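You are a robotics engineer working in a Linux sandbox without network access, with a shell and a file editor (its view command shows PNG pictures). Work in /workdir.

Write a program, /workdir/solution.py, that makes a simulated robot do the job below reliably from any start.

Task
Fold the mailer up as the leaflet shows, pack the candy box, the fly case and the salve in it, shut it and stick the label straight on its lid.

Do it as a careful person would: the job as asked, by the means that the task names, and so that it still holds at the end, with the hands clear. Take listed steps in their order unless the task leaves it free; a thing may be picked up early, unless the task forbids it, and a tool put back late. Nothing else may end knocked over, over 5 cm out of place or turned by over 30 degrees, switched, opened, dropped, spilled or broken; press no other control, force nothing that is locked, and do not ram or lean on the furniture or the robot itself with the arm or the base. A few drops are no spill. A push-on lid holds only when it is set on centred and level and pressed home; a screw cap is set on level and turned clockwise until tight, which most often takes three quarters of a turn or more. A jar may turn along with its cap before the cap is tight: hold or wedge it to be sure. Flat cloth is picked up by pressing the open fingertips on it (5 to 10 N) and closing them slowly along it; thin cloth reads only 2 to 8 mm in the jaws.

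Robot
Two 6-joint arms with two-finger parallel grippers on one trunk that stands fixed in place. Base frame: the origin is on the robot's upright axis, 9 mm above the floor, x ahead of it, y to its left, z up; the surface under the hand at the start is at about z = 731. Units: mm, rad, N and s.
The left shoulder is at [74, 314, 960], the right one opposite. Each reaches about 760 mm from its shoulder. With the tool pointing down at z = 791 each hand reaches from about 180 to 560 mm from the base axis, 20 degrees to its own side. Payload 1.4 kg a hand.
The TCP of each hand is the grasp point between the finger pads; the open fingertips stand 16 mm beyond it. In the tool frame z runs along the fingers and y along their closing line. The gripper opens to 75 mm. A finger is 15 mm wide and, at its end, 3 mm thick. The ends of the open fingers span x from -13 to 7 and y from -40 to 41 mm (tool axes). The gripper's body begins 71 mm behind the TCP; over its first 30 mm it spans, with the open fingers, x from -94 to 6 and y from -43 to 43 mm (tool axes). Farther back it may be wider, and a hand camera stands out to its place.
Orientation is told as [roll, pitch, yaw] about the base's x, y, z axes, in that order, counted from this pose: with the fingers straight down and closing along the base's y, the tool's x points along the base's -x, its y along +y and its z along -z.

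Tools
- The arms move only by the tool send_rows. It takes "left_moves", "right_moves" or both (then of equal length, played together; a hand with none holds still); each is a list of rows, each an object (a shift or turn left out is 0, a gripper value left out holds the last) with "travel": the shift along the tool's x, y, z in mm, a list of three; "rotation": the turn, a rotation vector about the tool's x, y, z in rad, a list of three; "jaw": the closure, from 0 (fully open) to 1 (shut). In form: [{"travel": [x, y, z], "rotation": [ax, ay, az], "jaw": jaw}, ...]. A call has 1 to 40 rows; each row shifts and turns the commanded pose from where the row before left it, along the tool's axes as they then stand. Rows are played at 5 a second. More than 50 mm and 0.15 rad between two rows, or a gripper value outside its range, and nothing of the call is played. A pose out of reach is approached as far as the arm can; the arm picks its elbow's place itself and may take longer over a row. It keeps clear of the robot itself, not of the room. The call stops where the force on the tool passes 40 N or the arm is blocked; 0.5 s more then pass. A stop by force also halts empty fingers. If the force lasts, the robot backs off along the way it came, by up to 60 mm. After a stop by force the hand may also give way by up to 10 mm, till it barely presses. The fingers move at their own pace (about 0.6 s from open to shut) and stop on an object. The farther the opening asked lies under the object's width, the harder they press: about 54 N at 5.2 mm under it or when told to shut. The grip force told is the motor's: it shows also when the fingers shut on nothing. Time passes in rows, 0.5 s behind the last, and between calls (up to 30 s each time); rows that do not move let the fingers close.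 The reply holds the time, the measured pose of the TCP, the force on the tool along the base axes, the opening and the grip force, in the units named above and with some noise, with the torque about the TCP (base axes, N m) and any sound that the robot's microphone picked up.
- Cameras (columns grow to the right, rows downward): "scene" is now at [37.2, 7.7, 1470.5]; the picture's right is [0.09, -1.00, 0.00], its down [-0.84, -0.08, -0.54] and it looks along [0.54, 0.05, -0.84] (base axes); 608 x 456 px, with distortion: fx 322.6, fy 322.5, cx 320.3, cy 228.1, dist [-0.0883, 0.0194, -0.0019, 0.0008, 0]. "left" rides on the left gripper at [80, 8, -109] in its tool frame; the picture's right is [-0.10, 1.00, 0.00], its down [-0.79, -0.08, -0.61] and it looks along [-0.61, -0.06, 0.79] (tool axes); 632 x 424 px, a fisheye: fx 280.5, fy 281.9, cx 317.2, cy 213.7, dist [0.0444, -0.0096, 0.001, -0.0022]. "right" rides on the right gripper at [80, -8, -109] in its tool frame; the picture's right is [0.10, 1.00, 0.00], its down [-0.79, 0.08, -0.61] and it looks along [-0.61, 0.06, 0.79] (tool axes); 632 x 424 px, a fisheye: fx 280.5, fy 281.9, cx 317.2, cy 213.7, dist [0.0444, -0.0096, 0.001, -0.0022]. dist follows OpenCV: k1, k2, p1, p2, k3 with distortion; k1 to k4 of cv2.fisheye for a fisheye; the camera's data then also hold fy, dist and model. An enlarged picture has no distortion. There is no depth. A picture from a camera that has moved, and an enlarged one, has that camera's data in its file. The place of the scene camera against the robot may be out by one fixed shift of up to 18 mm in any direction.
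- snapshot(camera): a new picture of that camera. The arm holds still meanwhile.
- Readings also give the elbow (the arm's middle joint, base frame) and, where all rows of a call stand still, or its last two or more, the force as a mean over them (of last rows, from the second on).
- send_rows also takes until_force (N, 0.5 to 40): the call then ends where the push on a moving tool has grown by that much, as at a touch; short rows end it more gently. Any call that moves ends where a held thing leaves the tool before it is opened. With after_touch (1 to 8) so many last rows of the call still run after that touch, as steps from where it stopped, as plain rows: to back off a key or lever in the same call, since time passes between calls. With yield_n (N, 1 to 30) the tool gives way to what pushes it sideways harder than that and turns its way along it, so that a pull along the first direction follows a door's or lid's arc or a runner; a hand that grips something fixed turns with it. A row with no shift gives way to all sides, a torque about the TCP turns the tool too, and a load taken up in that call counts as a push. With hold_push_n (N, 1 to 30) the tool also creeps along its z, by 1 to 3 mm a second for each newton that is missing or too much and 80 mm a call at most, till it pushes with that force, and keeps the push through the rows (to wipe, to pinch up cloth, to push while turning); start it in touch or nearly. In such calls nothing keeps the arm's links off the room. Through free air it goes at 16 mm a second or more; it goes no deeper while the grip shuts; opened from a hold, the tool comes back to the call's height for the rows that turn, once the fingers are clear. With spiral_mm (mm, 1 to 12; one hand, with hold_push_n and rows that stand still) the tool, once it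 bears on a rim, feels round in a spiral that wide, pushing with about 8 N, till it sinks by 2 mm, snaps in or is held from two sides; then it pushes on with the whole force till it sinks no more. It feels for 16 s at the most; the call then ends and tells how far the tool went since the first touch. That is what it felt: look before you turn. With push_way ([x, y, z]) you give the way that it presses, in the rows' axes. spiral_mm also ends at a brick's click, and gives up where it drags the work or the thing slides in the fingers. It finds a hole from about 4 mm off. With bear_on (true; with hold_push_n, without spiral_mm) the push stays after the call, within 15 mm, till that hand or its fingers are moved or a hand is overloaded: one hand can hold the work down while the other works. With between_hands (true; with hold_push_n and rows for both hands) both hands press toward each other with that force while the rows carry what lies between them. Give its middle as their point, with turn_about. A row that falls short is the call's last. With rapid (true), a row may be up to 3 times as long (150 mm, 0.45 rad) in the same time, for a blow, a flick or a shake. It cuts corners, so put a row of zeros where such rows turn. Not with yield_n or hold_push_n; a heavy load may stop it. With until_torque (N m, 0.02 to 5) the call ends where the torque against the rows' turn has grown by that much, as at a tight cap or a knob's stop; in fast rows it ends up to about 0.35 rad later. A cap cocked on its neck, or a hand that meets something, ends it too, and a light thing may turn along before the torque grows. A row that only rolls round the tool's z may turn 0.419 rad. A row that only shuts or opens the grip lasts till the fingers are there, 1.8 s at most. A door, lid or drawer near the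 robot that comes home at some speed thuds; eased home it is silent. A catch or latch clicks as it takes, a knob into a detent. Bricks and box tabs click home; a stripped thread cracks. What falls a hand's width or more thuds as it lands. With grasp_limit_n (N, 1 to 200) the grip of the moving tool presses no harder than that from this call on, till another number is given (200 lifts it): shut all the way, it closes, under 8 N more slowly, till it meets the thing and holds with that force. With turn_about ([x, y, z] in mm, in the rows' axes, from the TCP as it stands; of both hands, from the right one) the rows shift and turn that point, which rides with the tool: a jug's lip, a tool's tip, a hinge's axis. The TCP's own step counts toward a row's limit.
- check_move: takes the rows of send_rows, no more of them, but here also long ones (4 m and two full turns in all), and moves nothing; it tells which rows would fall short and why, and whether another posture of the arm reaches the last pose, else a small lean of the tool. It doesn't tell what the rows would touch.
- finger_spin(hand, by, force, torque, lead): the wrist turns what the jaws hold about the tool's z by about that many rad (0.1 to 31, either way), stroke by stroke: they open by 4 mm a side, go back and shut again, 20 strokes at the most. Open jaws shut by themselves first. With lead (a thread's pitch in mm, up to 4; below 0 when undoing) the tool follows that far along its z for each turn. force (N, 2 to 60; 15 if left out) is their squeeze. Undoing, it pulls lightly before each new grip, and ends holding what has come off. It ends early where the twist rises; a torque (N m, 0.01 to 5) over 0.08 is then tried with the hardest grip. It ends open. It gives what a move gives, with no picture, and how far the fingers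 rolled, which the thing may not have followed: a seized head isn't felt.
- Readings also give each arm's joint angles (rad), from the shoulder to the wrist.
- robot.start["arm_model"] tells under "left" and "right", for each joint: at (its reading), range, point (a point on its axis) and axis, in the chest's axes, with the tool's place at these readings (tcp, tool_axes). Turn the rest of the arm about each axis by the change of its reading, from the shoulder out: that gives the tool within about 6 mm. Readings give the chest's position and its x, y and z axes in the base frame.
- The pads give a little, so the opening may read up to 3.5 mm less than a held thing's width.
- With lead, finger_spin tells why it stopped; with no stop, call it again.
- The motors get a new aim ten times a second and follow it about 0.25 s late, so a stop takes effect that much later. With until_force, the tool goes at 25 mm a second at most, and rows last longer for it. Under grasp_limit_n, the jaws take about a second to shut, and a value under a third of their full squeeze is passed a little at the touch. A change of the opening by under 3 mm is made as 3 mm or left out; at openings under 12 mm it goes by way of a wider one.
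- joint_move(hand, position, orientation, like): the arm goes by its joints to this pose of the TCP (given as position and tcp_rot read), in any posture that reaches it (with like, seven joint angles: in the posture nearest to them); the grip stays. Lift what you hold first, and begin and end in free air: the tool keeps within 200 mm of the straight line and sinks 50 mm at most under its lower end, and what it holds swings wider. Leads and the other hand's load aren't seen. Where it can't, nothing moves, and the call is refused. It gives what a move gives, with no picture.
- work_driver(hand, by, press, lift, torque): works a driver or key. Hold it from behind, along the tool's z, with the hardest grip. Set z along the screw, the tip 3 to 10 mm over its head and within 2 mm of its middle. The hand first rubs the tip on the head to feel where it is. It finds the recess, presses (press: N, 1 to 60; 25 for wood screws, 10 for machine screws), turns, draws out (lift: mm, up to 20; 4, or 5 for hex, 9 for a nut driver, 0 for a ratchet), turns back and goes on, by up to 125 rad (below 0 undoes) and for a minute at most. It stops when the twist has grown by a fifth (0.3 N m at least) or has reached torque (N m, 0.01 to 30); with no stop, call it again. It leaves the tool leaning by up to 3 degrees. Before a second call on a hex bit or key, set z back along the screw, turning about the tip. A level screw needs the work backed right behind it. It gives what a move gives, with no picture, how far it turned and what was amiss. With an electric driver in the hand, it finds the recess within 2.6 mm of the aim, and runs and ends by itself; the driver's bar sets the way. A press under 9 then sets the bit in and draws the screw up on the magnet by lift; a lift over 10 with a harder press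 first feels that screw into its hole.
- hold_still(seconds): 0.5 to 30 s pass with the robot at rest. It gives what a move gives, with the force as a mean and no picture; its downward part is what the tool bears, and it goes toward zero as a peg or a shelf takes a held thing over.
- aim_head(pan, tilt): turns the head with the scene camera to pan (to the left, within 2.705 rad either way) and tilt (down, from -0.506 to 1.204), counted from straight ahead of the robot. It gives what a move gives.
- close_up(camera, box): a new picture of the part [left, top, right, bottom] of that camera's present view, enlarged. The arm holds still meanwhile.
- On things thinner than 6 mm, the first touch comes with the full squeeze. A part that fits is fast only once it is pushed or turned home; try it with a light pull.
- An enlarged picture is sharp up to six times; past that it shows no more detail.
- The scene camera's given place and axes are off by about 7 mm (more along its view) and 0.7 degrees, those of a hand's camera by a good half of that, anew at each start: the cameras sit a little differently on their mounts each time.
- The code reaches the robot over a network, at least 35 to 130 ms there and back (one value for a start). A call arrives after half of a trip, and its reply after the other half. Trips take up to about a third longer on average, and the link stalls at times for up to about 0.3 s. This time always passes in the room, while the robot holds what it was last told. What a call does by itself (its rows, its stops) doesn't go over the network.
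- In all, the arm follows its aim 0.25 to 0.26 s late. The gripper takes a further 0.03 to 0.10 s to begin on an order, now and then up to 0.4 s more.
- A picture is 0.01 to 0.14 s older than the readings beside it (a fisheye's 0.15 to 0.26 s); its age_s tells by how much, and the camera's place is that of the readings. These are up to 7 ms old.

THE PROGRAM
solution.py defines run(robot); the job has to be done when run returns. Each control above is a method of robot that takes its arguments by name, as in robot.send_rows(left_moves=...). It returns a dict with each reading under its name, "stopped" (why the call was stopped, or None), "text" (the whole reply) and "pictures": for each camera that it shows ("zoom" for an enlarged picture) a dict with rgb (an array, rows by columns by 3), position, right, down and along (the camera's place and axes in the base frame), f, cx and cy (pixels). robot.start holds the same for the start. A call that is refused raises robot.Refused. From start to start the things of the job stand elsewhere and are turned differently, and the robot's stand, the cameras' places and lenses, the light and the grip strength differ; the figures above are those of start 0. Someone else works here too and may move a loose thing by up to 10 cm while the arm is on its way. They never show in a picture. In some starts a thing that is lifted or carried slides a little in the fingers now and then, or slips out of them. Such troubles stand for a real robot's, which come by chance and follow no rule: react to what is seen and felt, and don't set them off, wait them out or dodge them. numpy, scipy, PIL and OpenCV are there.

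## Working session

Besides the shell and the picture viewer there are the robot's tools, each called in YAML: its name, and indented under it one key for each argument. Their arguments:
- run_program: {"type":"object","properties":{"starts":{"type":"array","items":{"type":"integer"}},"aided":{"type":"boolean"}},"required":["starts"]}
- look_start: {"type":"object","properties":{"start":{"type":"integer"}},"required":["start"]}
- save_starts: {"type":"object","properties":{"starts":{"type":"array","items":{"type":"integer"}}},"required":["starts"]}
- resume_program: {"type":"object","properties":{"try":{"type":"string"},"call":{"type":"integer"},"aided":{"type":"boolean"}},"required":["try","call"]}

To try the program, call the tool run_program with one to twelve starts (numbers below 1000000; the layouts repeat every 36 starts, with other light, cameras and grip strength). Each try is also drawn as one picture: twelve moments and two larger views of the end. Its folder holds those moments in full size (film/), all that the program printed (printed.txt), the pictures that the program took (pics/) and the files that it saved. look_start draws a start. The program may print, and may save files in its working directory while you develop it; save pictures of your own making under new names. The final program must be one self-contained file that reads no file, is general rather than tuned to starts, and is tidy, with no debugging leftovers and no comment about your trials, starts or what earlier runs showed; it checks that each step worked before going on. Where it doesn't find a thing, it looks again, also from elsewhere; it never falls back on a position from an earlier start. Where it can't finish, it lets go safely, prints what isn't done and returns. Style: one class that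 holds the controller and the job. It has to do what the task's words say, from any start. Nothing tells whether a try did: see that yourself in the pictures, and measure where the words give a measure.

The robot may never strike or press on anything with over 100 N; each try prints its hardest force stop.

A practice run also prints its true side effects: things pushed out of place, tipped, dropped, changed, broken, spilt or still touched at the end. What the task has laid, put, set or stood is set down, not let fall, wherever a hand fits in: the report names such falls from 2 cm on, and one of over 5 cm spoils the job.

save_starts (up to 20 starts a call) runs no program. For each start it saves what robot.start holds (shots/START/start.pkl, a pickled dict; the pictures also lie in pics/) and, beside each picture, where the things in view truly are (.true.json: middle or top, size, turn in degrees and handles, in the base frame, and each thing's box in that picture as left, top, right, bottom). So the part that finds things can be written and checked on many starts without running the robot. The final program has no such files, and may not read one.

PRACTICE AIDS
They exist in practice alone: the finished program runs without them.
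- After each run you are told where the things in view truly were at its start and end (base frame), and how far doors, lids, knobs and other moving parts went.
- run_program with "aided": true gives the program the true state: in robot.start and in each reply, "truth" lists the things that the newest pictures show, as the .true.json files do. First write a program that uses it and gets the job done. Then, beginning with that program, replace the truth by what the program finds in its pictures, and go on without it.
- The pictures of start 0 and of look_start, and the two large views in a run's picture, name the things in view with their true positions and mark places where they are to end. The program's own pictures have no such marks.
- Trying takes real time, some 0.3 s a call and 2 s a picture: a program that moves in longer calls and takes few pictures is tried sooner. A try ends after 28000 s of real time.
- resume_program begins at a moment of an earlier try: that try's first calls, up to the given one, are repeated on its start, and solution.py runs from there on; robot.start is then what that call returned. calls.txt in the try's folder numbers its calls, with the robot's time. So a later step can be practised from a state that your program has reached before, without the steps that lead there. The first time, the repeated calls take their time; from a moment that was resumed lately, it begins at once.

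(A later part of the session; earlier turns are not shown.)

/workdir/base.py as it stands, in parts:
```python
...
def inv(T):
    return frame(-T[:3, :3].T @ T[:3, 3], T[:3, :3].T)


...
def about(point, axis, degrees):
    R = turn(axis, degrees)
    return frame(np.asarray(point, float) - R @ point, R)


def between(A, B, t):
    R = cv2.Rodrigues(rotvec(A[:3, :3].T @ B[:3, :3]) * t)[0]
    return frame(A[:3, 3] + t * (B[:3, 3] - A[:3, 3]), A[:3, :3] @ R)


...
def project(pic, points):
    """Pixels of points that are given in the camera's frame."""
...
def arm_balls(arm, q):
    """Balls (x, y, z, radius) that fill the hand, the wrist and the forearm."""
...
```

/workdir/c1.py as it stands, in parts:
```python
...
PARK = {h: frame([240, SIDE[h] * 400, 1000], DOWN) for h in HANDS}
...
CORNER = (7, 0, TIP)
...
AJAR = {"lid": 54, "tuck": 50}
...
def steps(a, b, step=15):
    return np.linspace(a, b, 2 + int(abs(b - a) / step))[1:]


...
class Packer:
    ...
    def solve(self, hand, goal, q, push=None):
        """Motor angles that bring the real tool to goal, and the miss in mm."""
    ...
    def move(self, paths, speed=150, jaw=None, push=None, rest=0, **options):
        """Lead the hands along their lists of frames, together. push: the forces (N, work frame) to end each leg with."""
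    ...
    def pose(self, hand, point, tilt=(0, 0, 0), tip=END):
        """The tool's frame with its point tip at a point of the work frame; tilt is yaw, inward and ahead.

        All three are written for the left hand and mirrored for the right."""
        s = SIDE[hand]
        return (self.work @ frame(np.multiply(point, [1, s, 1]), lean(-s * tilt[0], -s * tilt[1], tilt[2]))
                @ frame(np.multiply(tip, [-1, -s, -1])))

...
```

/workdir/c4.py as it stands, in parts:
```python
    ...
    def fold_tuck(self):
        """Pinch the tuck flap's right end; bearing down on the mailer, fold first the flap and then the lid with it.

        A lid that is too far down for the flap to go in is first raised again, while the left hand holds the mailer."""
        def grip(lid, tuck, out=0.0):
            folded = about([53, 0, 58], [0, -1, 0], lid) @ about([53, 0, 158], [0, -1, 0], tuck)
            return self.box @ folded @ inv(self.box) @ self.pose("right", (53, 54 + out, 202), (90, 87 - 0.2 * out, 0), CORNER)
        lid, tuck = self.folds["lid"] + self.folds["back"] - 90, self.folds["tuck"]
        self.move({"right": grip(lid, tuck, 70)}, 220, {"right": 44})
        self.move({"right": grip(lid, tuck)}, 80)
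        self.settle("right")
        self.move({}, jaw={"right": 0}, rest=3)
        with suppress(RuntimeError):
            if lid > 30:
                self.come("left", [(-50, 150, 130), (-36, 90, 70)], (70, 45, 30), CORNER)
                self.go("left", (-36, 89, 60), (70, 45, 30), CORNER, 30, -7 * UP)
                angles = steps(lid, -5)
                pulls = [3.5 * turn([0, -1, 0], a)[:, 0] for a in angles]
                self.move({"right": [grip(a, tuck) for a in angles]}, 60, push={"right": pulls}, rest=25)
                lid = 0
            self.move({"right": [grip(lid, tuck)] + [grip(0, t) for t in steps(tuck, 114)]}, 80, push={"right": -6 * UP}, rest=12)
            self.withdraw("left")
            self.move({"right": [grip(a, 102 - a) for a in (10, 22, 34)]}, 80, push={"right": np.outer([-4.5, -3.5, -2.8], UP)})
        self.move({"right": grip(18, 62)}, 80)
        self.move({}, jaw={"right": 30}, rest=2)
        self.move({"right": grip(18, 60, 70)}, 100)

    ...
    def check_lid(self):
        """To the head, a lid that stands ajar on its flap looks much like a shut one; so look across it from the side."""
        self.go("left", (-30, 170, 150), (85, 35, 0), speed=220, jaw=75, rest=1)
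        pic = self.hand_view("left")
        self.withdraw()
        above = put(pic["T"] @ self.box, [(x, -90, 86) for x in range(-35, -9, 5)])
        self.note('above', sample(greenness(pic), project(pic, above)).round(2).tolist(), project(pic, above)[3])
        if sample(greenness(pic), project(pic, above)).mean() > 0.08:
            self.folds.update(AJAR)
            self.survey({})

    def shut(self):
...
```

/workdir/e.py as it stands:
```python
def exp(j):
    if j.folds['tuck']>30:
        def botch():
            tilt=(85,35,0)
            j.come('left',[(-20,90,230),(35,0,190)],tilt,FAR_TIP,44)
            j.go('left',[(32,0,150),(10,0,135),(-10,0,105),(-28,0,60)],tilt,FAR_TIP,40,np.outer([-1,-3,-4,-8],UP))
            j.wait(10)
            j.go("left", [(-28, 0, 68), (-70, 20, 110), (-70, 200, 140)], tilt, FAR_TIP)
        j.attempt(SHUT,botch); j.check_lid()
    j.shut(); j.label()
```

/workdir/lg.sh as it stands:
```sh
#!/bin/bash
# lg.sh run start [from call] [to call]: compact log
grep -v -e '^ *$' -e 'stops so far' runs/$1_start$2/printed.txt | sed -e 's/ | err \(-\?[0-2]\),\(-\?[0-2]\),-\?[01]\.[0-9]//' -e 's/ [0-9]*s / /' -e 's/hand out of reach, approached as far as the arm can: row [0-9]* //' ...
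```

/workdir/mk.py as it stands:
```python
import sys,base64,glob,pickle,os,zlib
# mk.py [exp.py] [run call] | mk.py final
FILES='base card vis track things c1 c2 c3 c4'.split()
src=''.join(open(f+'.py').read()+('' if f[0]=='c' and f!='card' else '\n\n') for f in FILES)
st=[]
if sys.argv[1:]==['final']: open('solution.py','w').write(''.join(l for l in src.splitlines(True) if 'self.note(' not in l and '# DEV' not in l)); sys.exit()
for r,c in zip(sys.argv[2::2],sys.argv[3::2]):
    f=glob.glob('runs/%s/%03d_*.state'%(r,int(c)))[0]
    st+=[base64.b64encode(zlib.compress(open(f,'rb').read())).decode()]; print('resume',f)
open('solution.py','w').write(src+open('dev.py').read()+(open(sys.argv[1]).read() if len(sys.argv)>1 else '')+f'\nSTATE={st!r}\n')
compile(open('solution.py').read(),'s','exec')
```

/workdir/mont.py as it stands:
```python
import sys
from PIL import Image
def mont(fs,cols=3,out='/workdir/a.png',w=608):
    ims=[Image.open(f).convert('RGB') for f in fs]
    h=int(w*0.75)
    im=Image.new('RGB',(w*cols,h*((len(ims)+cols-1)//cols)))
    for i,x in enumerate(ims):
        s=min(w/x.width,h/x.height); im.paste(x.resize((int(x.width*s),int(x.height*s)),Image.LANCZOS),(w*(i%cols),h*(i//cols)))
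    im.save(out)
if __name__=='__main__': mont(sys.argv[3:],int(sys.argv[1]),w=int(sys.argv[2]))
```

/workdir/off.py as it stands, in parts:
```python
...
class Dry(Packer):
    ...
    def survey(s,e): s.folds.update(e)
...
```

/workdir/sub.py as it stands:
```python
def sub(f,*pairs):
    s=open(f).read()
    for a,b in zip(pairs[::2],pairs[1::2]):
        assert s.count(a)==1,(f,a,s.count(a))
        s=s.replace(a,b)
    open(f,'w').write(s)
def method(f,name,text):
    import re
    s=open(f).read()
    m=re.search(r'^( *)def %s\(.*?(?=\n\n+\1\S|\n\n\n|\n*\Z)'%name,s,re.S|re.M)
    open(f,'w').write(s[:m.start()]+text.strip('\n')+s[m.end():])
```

```bash
cd /workdir && ./lg.sh 097 96; awk '$1>=785 && $1<=840' runs/097_start96/trace.txt | cut -c1-200; rm -f a.png; python3 mont.py 3 500 $(ls runs/097_start96/v_*.png | head -6)
```

```text
[784 botch] lid=53~90 tuck=48~82 at 433,48,9
  # above [0.17000000178813934, 0.18000000715255737, 0.1899999976158142, 0.1899999976158142, 0.1899999976158142, 0.1899999976158142] [320.2 216.4]
[788 look] Lw=97~85 at 433,48,9
  STOP 789 ['attempt:1097', 'fold_tuck:1603', 'move:727', 'play:1905'] stopped in row 27 (right hand): the arm was blocked (forearm on something outside); the commanded p
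  ! 789 the right forearm leant on something, up to 25 N
[795 fold_tuck] Lw=97~85 Rw~88 at 434,48,9
[818 shut_lid] lid=53~67 tuck=48~58 Lw=97~87 Rt=88~90 Rw=100~72 at 408,37,17
  # above [0.17000000178813934, 0.18000000715255737, 0.1899999976158142, 0.1899999976158142, 0.1899999976158142, 0.1899999976158142] [321.9 219.9]
[822 look] lid=53~65 Lw=97~87 Rfe=90~90 at 406,37,17
[829 shut_lid] lid=54~66 tuck=48~57 Lw=97~87 at 405,37,17
  # above [0.17000000178813934, 0.1899999976158142, 0.1899999976158142, 0.1899999976158142, 0.1899999976158142, 0.1899999976158142] [322.  219.3]
[833 look] Lw=97~87 Rw=100~75 at 404,37,17
  STOP 834 ['attempt:1097', 'fold_tuck:1603', 'move:727', 'play:1905'] stopped in row 30 (right hand): the arm was blocked (forearm on something outside); the commanded p
  ! 834 the right forearm leant on something, up to 34 N
  ! 835 the right forearm leant on something, up to 5 N
  ! 836 the right forearm leant on something, up to 5 N
[840 fold_tuck] Lw=97~87 Rw=100~74 at 406,37,17
[865 shut_lid] Rw=99~75 at 379,25,16
  STOP 866 ['attempt:1097', 'fold_tuck:1603', 'move:727', 'play:1905'] stopped in row 23 (right hand): the arm was blocked (forearm on something outside); the commanded p
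  ! 866 the right forearm leant on something, up to 25 N
[872 fold_tuck] Lw=97~87 Rw=99~75 at 380,25,16
[897 shut_lid] lid~60 tuck=48~58 Lw=97~88 Ro=90~91 Rw=98~72 at 357,17,20
EXC RuntimeError('the lid does not shut') [('exp', 1931), ('shut', 1690)]
785 check_lid:2 L -27,170,148 e 3,-0,-2 F -3,-0,-0 w75.1 | 
787 withdraw:4 L -134,379,242 e -1,-0,-2 F -3,-2,-3 w75.1 | 
790 let_go:4 L -132,378,242 e -0,-0,0 F 0,1,0 w75.1  R -100,196,155 e -1,-0,-0 F -1,-1,0 w69.0 | 
791 let_go:5 L -133,377,256 e -1,-1,-1 F -1,-1,-2 w75.1  R -102,195,167 e -3,-1,-3 F 2,2,-2 w75.1 | 
792 withdraw:4 L -133,379,244 e -1,0,0 F 3,1,2 w75.1  R -265,408,241 e -2,-2,-2 F 4,0,3 w75.1 | 
796 steer_tuck:13 R 20,171,150 e -0,1,-0 F -8,-1,-1 w0.0 | 
797 steer_tuck:13 R 72,109,92 e -0,1,-0 F 0,0,2 w0.0 | 
798 steer_tuck:14 L -37,110,218 e 3,0,-2 F 0,0,0 w75.1 | 
799 fork:6 L -43,10,127 e -3,3,-8 F -4,1,-0 w56.0  R 72,109,92 e -0,1,-0 F 1,0,1 w0.0 | 
800 settle:9 L -42,7,134 e -1,0,-1 F -1,-0,-3 w56.0 | 
801 settle:9 L -40,7,136 e 0,1,1 F -1,0,-2 w56.0 | 
802 fork:6 L -43,8,100 e 0,3,-5 F 1,1,2 w56.0  R 72,109,92 e -0,1,-0 F 0,1,1 w0.0 | lid=60 tuck=55
803 fork:6 L -45,8,98 e -5,6,-7 F 1,1,0 w53.1  R 72,109,92 e -0,1,-0 F 1,0,1 w0.0 | lid=62 tuck=57
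804 fork:6 L -41,6,98 e -1,6,-4 F -0,-1,1 w53.1  R 72,109,92 e -0,1,-0 F 0,1,2 w0.0 | lid=66
805 steer_tuck:21 R 67,-7,42 e -1,1,0 F 4,0,0 w0.0 | 
806 steer_tuck:22 R 63,-7,39 e 3,1,-3 F 7,-2,-1 w0.0 | 
807 fork:6 L -32,5,103 e 2,6,-3 F -1,-1,-2 w49.9  R 62,-5,39 e 2,3,-3 F -0,1,0 w0.0 | lid=68
808 fork:6 L -21,3,103 e 11,6,-1 F 2,-1,0 w49.9  R 61,-7,39 e 1,1,-3 F 0,-0,-0 w0.0 | lid=73
809 fork:6 L -23,2,99 e 7,7,-1 F 2,-0,2 w49.9  R 61,-6,39 e 1,2,-3 F 1,-0,-1 w0.0 | lid=76 x=434 yaw=8
810 fork:6 L -31,0,88 e 0,6,-8 F -3,0,3 w49.9  R 61,-6,39 e 1,2,-3 F 2,-1,-1 w0.0 | lid=82
811 fork:6 L -28,-3,87 e 10,4,9 F -1,4,13 w52.8  R 61,-6,39 e 1,2,-3 F 3,-1,-0 w0.0 | lid=87 tuck=41
812 steer_tuck:27 L -42,-4,72 e 2,7,-7 F -1,1,3 w43.8  R 76,16,72 e 1,-0,0 F -6,1,1 w0.0 | tuck=44 x=415 y=39 yaw=17
813 steer_tuck:29 R 29,190,137 e -1,-0,-3 F -5,-1,-2 w0.0 | 
814 shut_lid:6 L -38,2,66 e 11,9,1 F -1,3,10 w43.5 | 
816 shut_lid:8 L -92,193,149 e -1,-0,4 F 2,-1,-1 w43.8 | x=410
817 withdraw:4 L -134,379,243 e -0,0,-1 F -4,-2,-3 w43.8  R -262,409,245 e 2,-1,1 F 1,-1,-1 w0.0 | lid=53 tuck=48
819 check_lid:2 L -31,173,146 e -1,3,-4 F 0,2,2 w74.8 | 
821 withdraw:4 L -55,396,243 e -0,-1,-1 F -2,-2,-3 w74.8 | 
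823 shut_lid:5 L -48,51,174 e 3,-2,-1 F 1,0,0 w43.8 | 
824 shut_lid:5 L -45,-8,119 e 1,-1,-1 F -4,3,-0 w43.8 | 
825 shut_lid:6 L -54,2,69 e -5,9,4 F -3,3,19 w43.5 | lid=87 tuck=38
827 shut_lid:8 L -95,194,146 e -4,1,1 F 2,-2,0 w43.8 | lid=54 tuck=48 x=408
828 withdraw:4 L -54,397,242 e -1,0,-1 F -2,-3,-2 w43.8 | 
830 check_lid:2 L -31,171,147 e -1,1,-3 F 2,-0,2 w74.8 | 
832 withdraw:4 L -53,395,243 e -1,-1,-1 F -3,-1,-2 w74.8 | 
835 let_go:4 L -49,394,242 e -0,-0,0 F 0,-0,-0 w74.8  R -88,180,154 e -0,-0,-1 F 1,1,0 w69.3 | 
836 let_go:5 L -50,394,256 e -1,-0,-1 F -2,-0,-2 w74.8  R -90,179,165 e -3,-1,-6 F 3,2,-2 w75.1 | 
837 withdraw:4 L -50,397,244 e -1,1,0 F 2,0,2 w74.8  R -286,367,239 e 0,-0,-4 F 4,0,3 w75.1 | 
```

View /workdir/a.png

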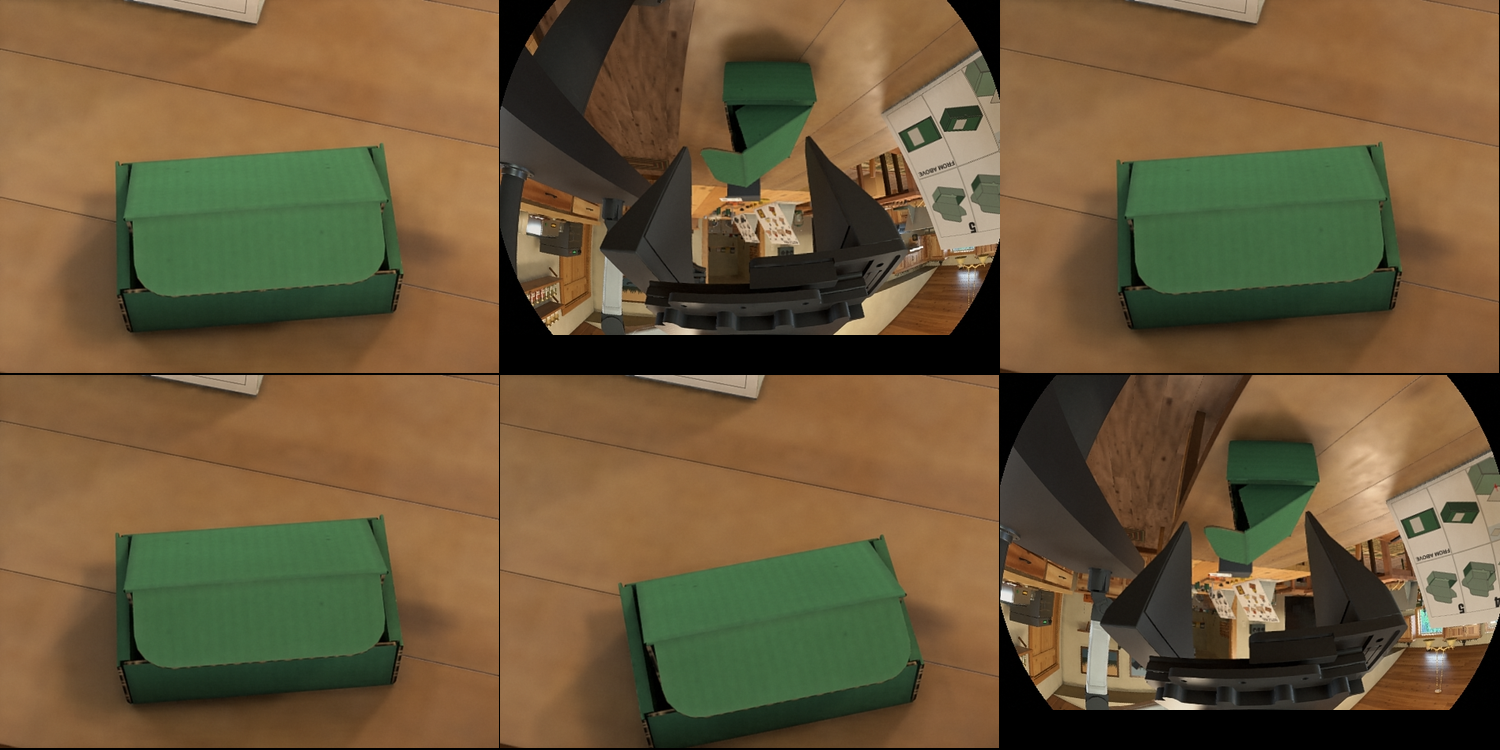

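```bash
cd /workdir && sed -n 40,100p off.py; cat > /tmp/g.py <<'E'
exec(open('off.py').read())
j=Dry(433,48,9,24)
def grip(lid, tuck, out=0.0):
    folded = about([53, 0, 58], [0, -1, 0], lid) @ about([53, 0, 158], [0, -1, 0], tuck)
    return j.box @ folded @ inv(j.box) @ j.pose("right", (53, 54 + out, 202), (90, 87 - 0.2 * out, 0), CORNER)
def show(path):
    q=j.q['right']; A=PARK['right']
    for B in path:
        for t in steps(0,1,0.26):
            for u in (t-.2,t-.1,t): q,m=j.solve('right',between(A,B,u),q)
            b=arm_balls(j.arm['right'],q); print(q.round(2),'miss %.0f'%m,'low %.0f'%((b[:,2]-b[:,3]).min()-741),(b[:,2]-b[:,3]).argmin(),len(b))
        A=B; print()
show([grip(54,48,70)])
print('via'); show([grip(0,0,70),grip(27,24,70),grip(54,48,70),grip(54,48)])
E
python3 /tmp/g.py
```

```text
        if a[0]=='drag': print(a[1][0],a[2].round(),a[3],end='')
        if a[0]=='home by joints': print('<J',list(s.log)[-1],a[1][0],a[2].round(1).tolist(),end='>')
        if a[0]=='label by': s.lab='%s%d:%.0f'%(a[1][0],*a[2:])
    def find(s,n):
        t=LAY[s.lay]['T'][n]; return s.__dict__.setdefault('moved',{}).get(n,frame(t['centre'],turn(UP,t['yaw']+90*(n=='label'))))
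    def drag(s,n,thing,taken):
        Packer.drag(s,n,thing,taken); s.moved[n]=frame(put(s.goal['left'],END)-60*UP,thing[:3,:3])
    def look(s,*a): return None
    def hand_view(s,h): return 1
    def patch_near(s,pic,n,p,*a): return s.find(n) if pic else frame(p)
    def pack(s,n,*a): s.w=GOODS[n][0]; Packer.pack(s,n,*a)
    def opening(s,h): return s.__dict__.get('w',1)
    def place_box(s,room): Packer.place_box(s,room); s.where(room)
    def where(s,room): print('(%.0f,%.0f,%.0f|%.0f)'%(*s.box[:2,3],heading(s.box),s.drawbacks([s.box],room)[0]),end='')
    def aim(s,h): return (s.q[h],s.goal[h],s.push[h])
    def play(s,plan,jaw,rest=0,**k):
        c=s.cur; n=len(next(iter(plan.values()))); c['rows']+=n+3+rest
        B={h:arm_balls(s.arm[h],s.q[h]) for h in HANDS}
        f=sys._getframe()
        while f.f_code.co_name in('play','move','go','come','sweep','bend','press','hold'): f=f.f_back
        for i in range(n-1,-1,-2):
            for h in plan:
                q,g,p=plan[h][i]; B[h]=b=arm_balls(s.arm[h],q); D=inv(g)@true_tool(s.arm[h],q,p)
                m=np.hypot(np.linalg.norm(D[:3,3]),57*np.linalg.norm(rotvec(D))); o=s.clearance(b,robot=False,mailer=False) if s.feeder is not None else 99
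                if m>c['miss']: c['miss']=m; c['miss@']=(h[0],f.f_lineno)
                if o<c['obs']: c['obs']=o; k=int(np.argmin([s.clearance(x[None],robot=False,mailer=False) for x in b])) if o<5 else 0; c['obs@']=(h[0],f.f_code.co_name,f.f_lineno-f.f_code.co_firstlineno,k,np.r_[put(inv(s.box),b[k,:3]),b[k,3]].round().tolist())
                c['balls'].append(np.c_[put(inv(s.box),b[:,:3]),b[:,3]])
            g=ball_gap(*B.values())
            if g<c['gap']: c['gap']=g; c['gap@']=f.f_lineno
    def bend(s,hand,place,angles,tilt,*a,**k): s.sweep(hand,place,angles,tilt); s.cur['rows']+=3*len(angles)
    def settle(s,*a): pass
    def reaches(s,*a): return True
    def anchor(s): pass
    def tool(s,h): return s.goal[h]
    def attempt(s,e,step,*a):
        s.begin(step.__name__+''.join(str(x)[0] for x in a if not isinstance(x,np.ndarray))); Packer.attempt(s,e,step,*a); s.clicks=1
    def survey(s,e): s.folds.update(e)
    def wait(s,t): s.cur['rows']+=5*t
    def report(s,miss=3,gap=5,obs=5): return ' '.join(n+':'+','.join('%s%.0f'%(k[0],c[k]) for k,bad in (('miss',c['miss']>miss),('gap',c['gap']<gap),('obs',c['obs']<obs)) if bad) for n,c in s.log.items() if c['miss']>miss or c['gap']<gap or c['obs']<obs)
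[-0.3  0.3  1.7  1.5  1.5  0.3] miss 5 low 203 11 53
[-0.3  0.6  1.8  1.5  1.   0.8] miss 8 low 150 40 53
[-0.1  0.9  1.9  1.5  0.5  1.2] miss 4 low 47 49 53
[0.1 1.1 1.8 1.5 0.  1.6] miss 8 low -10 49 53

via
[-0.2 -0.1  1.8  1.2  1.2 -0.6] miss 0 low 232 11 53
[-0.1  0.1  1.8  1.   0.9 -0.8] miss 0 low 224 11 53
[ 0.1  0.4  1.6  0.9  0.6 -1. ] miss 0 low 199 10 53
[ 0.2  0.9  1.   1.3  0.3 -1.6] miss 0 low 148 10 53

[ 0.2  0.6  1.5  0.8  0.3 -1.6] miss 0 low 141 10 53
[ 0.2  0.4  1.8  0.4  0.3 -1.6] miss 0 low 137 10 53
[ 0.2  0.3  2.1  0.   0.3 -1.6] miss 0 low 134 10 53
[ 0.2  0.3  2.4 -0.4  0.3 -1.6] miss 0 low 134 10 53

[ 0.2  0.4  2.5 -0.9  0.3 -1.6] miss 0 low 124 10 53
[ 0.2  0.6  2.6 -1.5  0.3 -1.6] miss 0 low 107 28 53
[ 0.2  0.7  2.6 -1.5  0.3 -1.8] miss 2 low 87 28 53
[ 0.1  0.9  2.6 -1.5  0.2 -2.1] miss 6 low 55 40 53

[ 0.2  0.9  2.6 -1.5  0.2 -2.1] miss 5 low 53 40 53
[ 0.2  0.9  2.5 -1.5  0.2 -2.1] miss 4 low 52 40 53
[ 0.3  0.9  2.5 -1.5  0.2 -2.1] miss 3 low 51 40 53
[ 0.3  0.9  2.5 -1.5  0.2 -2. ] miss 2 low 50 40 53
```

```bash
cd /workdir && cat > /tmp/p.py <<'E'
import sys; sys.path.insert(0,'.')
from sub import *
sub('c4.py','''            self.folds.update(AJAR)
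            self.survey({})
''','''            self.folds.update(AJAR)
''','''.round(2).tolist(), project(pic, above)[3])''','''.mean())''',
'''        self.move({"right": grip(lid, tuck, 70)}, 220, {"right": 44})
''','''        self.move({"right": [grip(t * lid, t * tuck, 70) for t in (0, 0.5, 1)]}, 220, {"right": 44})
''')
E
python3 /tmp/p.py; python3 mk.py e.py 095_start96 777
```

```text
resume runs/095_start96/777_fold_tuck.state
```

resume_program:
  try: "095_start96"
  call: 777
  aided: true

```text
start 96: the program ran to its end; ended at 1507 s after 109 calls; force stops 0; side effects: none; picture: runs/098_start96/film.png
truly, at the start (base frame, mm): mailer middle [486.0, -141.0, 745.0], turned 122.0 degrees; candy box middle [474.0, 316.0, 752.0], turned 177.0 degrees; mailer inside top [483.0, -143.0, 747.0], turned 122.0 degrees; fly case middle [572.0, 164.0, 752.0], turned -65.0 degrees; salve middle [572.0, 287.0, 752.0], turned 165.0 degrees; label middle [425.0, -437.0, 819.0], turned -78.0 degrees; mailer right lid wing middle [296.0, -137.0, 745.0], turned to 0.0 degrees (shut 90.0, open 0.0); mailer right back ear middle [360.0, -87.0, 745.0], turned to 0.0 degrees (shut 90.0, open 0.0); mailer lid middle [350.0, -225.0, 745.0], turned to -0.0 degrees (shut 90.0, open 0.0); mailer tuck flap middle [286.0, -264.0, 745.0], turned to -0.0 degrees (shut 90.0, open 0.0); mailer back wall middle [418.0, -184.0, 745.0], turned to -0.0 degrees (shut 90.0, open 0.0); mailer right outer wall middle [422.0, -37.0, 745.0], turned to -0.0 degrees (shut 90.0, open 0.0); mailer right wall top middle [405.0, -10.0, 745.0], turned to -0.0 degrees (shut 90.0, open 0.0); mailer right inner wall middle [389.0, 17.0, 745.0], turned to -0.0 degrees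 (shut 90.0, open 0.0); mailer left lid wing middle [404.0, -313.0, 745.0], turned to 0.0 degrees (shut 90.0, open 0.0); mailer left back ear middle [478.0, -279.0, 745.0], turned to 0.0 degrees (shut 90.0, open 0.0)
truly, at the end (base frame, mm): mailer middle [442.0, 56.0, 745.0], turned -86.0 degrees; label middle [445.0, 35.0, 803.0], turned -85.0 degrees; label feeder middle [470.0, -427.0, 781.0], turned -78.0 degrees; mailer left wall top middle [435.0, 146.0, 804.0], turned to 85.5 degrees (shut 90.0, open 0.0); mailer left front ear middle [406.0, 144.0, 773.0], turned to 89.4 degrees (shut 90.0, open 0.0); mailer left outer wall middle [435.0, 149.0, 775.0], turned to 89.5 degrees (shut 90.0, open 0.0); mailer left inner wall middle [436.0, 142.0, 776.0], turned to 93.8 degrees (shut 90.0, open 0.0); mailer left lid wing middle [437.0, 135.0, 780.0], turned to 97.3 degrees (shut 90.0, open 0.0); mailer front wall middle [391.0, 52.0, 774.0], turned to 89.3 degrees (shut 90.0, open 0.0); mailer tuck flap middle [394.0, 52.0, 773.0], turned to 88.1 degrees (shut 90.0, open 0.0); mailer lid middle [443.0, 56.0, 801.0], turned to 91.5 degrees (shut 90.0, open 0.0)
truly, parts that move: mailer right lid wing turns from 90 (shut) to 0 (open) degrees: 0 at the start, 0 to 100.8 on the way, 100.5 at the end; mailer right back ear turns from 90 (shut) to 0 (open) degrees: 0 at the start, 0 to 0 on the way, 0 at the end; mailer lid turns from 90 (shut) to 0 (open) degrees: -0 at the start, -8.7 to 91.5 on the way, 91.5 at the end; mailer tuck flap turns from 90 (shut) to 0 (open) degrees: -0 at the start, -0 to 113.5 on the way, 88.1 at the end; mailer back wall turns from 90 (shut) to 0 (open) degrees: -0 at the start, -0 to 91.3 on the way, 91.2 at the end; mailer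 right outer wall turns from 90 (shut) to 0 (open) degrees: -0 at the start, -0 to 89.5 on the way, 89.5 at the end; mailer right wall top turns from 90 (shut) to 0 (open) degrees: -0 at the start, -0 to 87.9 on the way, 87.8 at the end; mailer right inner wall turns from 90 (shut) to 0 (open) degrees: -0 at the start, -0 to 91.5 on the way, 91.5 at the end
```

```bash
cd /workdir && ./lg.sh 098 96; awk '$1>=785 && $1<=825' runs/098_start96/trace.txt | cut -c1-200
```

```text
[784 botch] lid=53~88 tuck=48~82 at 428,48,9
  # above 0.18287939
[806 fold_tuck] lid=17~20 tuck=57~54 Rw~85 at 440,51,9
[829 shut_lid] lid=91~93 tuck=88~82 Rw~71 at 441,54,4
  # above -0.16321398
  # label by -1 15 0
  # hand sees label (array([-3.2,  1.4,  4.3]), 0.1)
  # held (array([12.7,  1. ]), 3.0)
[858 stick_label_-_1] at 440,54,4
  # label [ -1.7 -21.1  60. ] 0.2
[886 smooth_label] at 440,55,4
785 check_lid:2 L -28,170,148 e 2,0,-2 F -2,-0,0 w75.1 | 
787 withdraw:4 L -130,377,241 e -0,-1,-2 F -2,-2,-3 w75.1 | 
788 fold_tuck:8 R -76,123,97 e 1,1,-8 F -1,0,4 w44.1 | 
789 fold_tuck:9 R -76,56,102 e 2,2,-3 F -1,-0,-2 w44.1 | 
790 settle:9 R -80,54,100 e -3,-0,-5 F 1,0,-4 w44.1 | 
791 settle:9 R -77,53,106 e -0,-1,1 F -2,-0,-3 w44.1 | 
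792 settle:9 R -77,54,103 e 0,0,-2 F -1,1,4 w44.1 | 
793 settle:9 R -80,54,100 e -2,0,-5 F 1,0,1 w44.1 | 
794 fold_tuck:11 R -83,54,103 e -5,0,-2 F -0,1,1 w2.0 | lid=63 tuck=40 x=437 z=749 tilt=2
795 fold_tuck:14 L -50,149,130 e -2,3,-5 F -1,2,4 w0.0 | 
796 fold_tuck:14 L -33,87,73 e 1,1,-2 F -4,2,1 w0.0 | Lw=99
797 fold_tuck:15 L -28,85,68 e 6,0,2 F 0,1,10 w0.0 | Lw=98
798 fold_tuck:18 R 30,55,196 e 5,2,3 F -4,0,2 w2.0 | lid=-9 tuck=56 x=432 y=45 z=747 yaw=7
799 fold_tuck:20 R -0,57,143 e -7,3,6 F -4,3,10 w2.0 | lid=11 tuck=108 x=438 y=47 z=745 yaw=11 tilt=0
800 withdraw:4 L -130,378,242 e -1,-0,-1 F -3,-1,-3 w0.0 | lid=31 tuck=99 x=440 z=757 tilt=13
801 fold_tuck:22 R -58,54,128 e -5,0,-2 F 1,-1,0 w2.0 | lid=43 tuck=58 y=49 z=747 tilt=1
802 fold_tuck:23 R -29,53,163 e -1,-0,1 F -1,-0,-2 w2.0 | lid=23 x=442 y=52 z=745 yaw=9
803 fold_tuck:24 R -29,53,163 e -1,-0,1 F -1,-0,-2 w29.9 | lid=17
804 fold_tuck:25 R -30,122,162 e -2,-0,-2 F 2,-2,-4 w29.9 | 
805 withdraw:4 R -257,412,242 e 0,0,-1 F -2,-2,-3 w29.9 | 
807 steer_tuck:13 R 20,172,150 e 0,2,0 F -9,0,-1 w0.0 | 
808 steer_tuck:13 R 71,109,93 e -1,1,1 F 2,1,1 w0.0 | 
809 steer_tuck:14 L -38,110,218 e 2,0,-2 F 0,0,-2 w0.0 | 
810 fork:6 L 12,22,176 e 4,-2,-1 F -6,0,-1 w63.8  R 71,109,93 e -1,1,1 F -0,-0,1 w0.0 | 
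811 settle:9 L 8,23,177 e 0,-1,-1 F 1,1,-2 w63.8 | 
812 settle:9 L 8,24,179 e -0,0,1 F -0,-1,-1 w63.8 | 
813 fork:6 L 6,24,150 e 3,2,-1 F 1,1,2 w63.8  R 71,109,93 e -1,1,1 F 0,-0,1 w0.0 | lid=21
814 fork:6 L -19,15,130 e -1,4,-2 F 4,-0,0 w52.8  R 71,109,93 e -1,1,1 F 1,0,2 w0.0 | lid=38 tuck=68
815 fork:6 L -31,10,113 e 1,6,-3 F 2,-1,0 w52.8  R 71,109,93 e -1,1,1 F 0,0,0 w0.0 | lid=47 tuck=79
816 steer_tuck:21 R 67,-6,43 e -1,2,1 F 2,-1,1 w0.0 | 
817 steer_tuck:22 R 63,-7,40 e 3,1,-2 F 11,-5,-1 w0.0 | 
818 fork:6 L -30,6,106 e 3,7,-1 F 4,-0,1 w49.9  R 65,-5,40 e 5,3,-2 F 3,-0,0 w0.0 | lid=50 tuck=90
819 fork:6 L -31,5,102 e 1,8,-2 F 0,0,1 w49.9  R 65,-5,40 e 5,3,-2 F 2,1,-1 w0.0 | tuck=98
820 fork:6 L -32,4,97 e -2,8,-4 F -0,1,4 w49.9  R 63,-5,42 e 3,3,-0 F 1,0,0 w0.0 | lid=54 tuck=102
821 fork:6 L -36,1,88 e -5,6,-7 F -3,0,4 w50.2  R 58,-8,41 e -2,-0,-1 F -5,2,0 w0.0 | lid=59 tuck=106 x=444 yaw=7
822 fork:6 L -35,-4,78 e 4,3,-0 F -2,1,5 w53.1  R 65,-6,44 e 5,2,2 F 2,-0,2 w0.0 | lid=64 tuck=114
823 steer_tuck:27 L -46,-6,69 e -3,5,-10 F -2,1,2 w43.2  R 76,15,74 e 1,-1,2 F -7,2,1 w0.0 | lid=81 tuck=97 x=446 y=54 yaw=5
824 steer_tuck:29 R 31,193,137 e 1,3,-3 F 4,-0,-1 w0.0 | 
825 shut_lid:6 L -51,-6,60 e -2,2,-5 F -2,1,7 w43.2 | lid=91 tuck=88 x=443 y=56
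```

```bash
cd /workdir && mkdir -p old/v98 && cp base.py card.py vis.py track.py things.py c?.py old/v98/; for f in base card vis track things c1 c2 c3 c4; do awk -v f=$f 'length>120 && !/self.note/ {print f":"FNR":"length}' $f.py; done | tr '\n' ' '; python3 mk.py final; wc solution.py
```

```text
base:167:125 card:18:132 card:21:134 card:25:123 card:27:139 track:3:134 track:50:128 track:93:129 track:97:121 track:112:126 things:42:134 c1:38:124 c1:39:129 c1:44:131 c1:45:147 c1:46:123 c1:47:131 c1:147:124 c1:150:122 c1:183:124 c1:189:121 c1:248:124 c1:258:123 c1:308:124 c1:321:121 c2:46:134 c2:48:126 c2:54:126 c2:84:122 c2:131:124 c2:162:141 c2:175:126 c2:178:121 c3:44:125 c3:67:137 c3:117:124 c3:130:122 c3:131:125 c3:159:137 c3:164:134 c3:184:136 c3:220:131 c3:221:121 c4:10:136 c4:72:134 c4:100:124 c4:101:128 c4:105:123 c4:106:122 c4:112:124 c4:114:126 c4:138:126 c4:166:122 c4:233:127 c4:247:130 c4:249:128 c4:263:123 c4:281:134 c4:296:122 c4:332:133 c4:371:127  1824 12703 96600 solution.py
```

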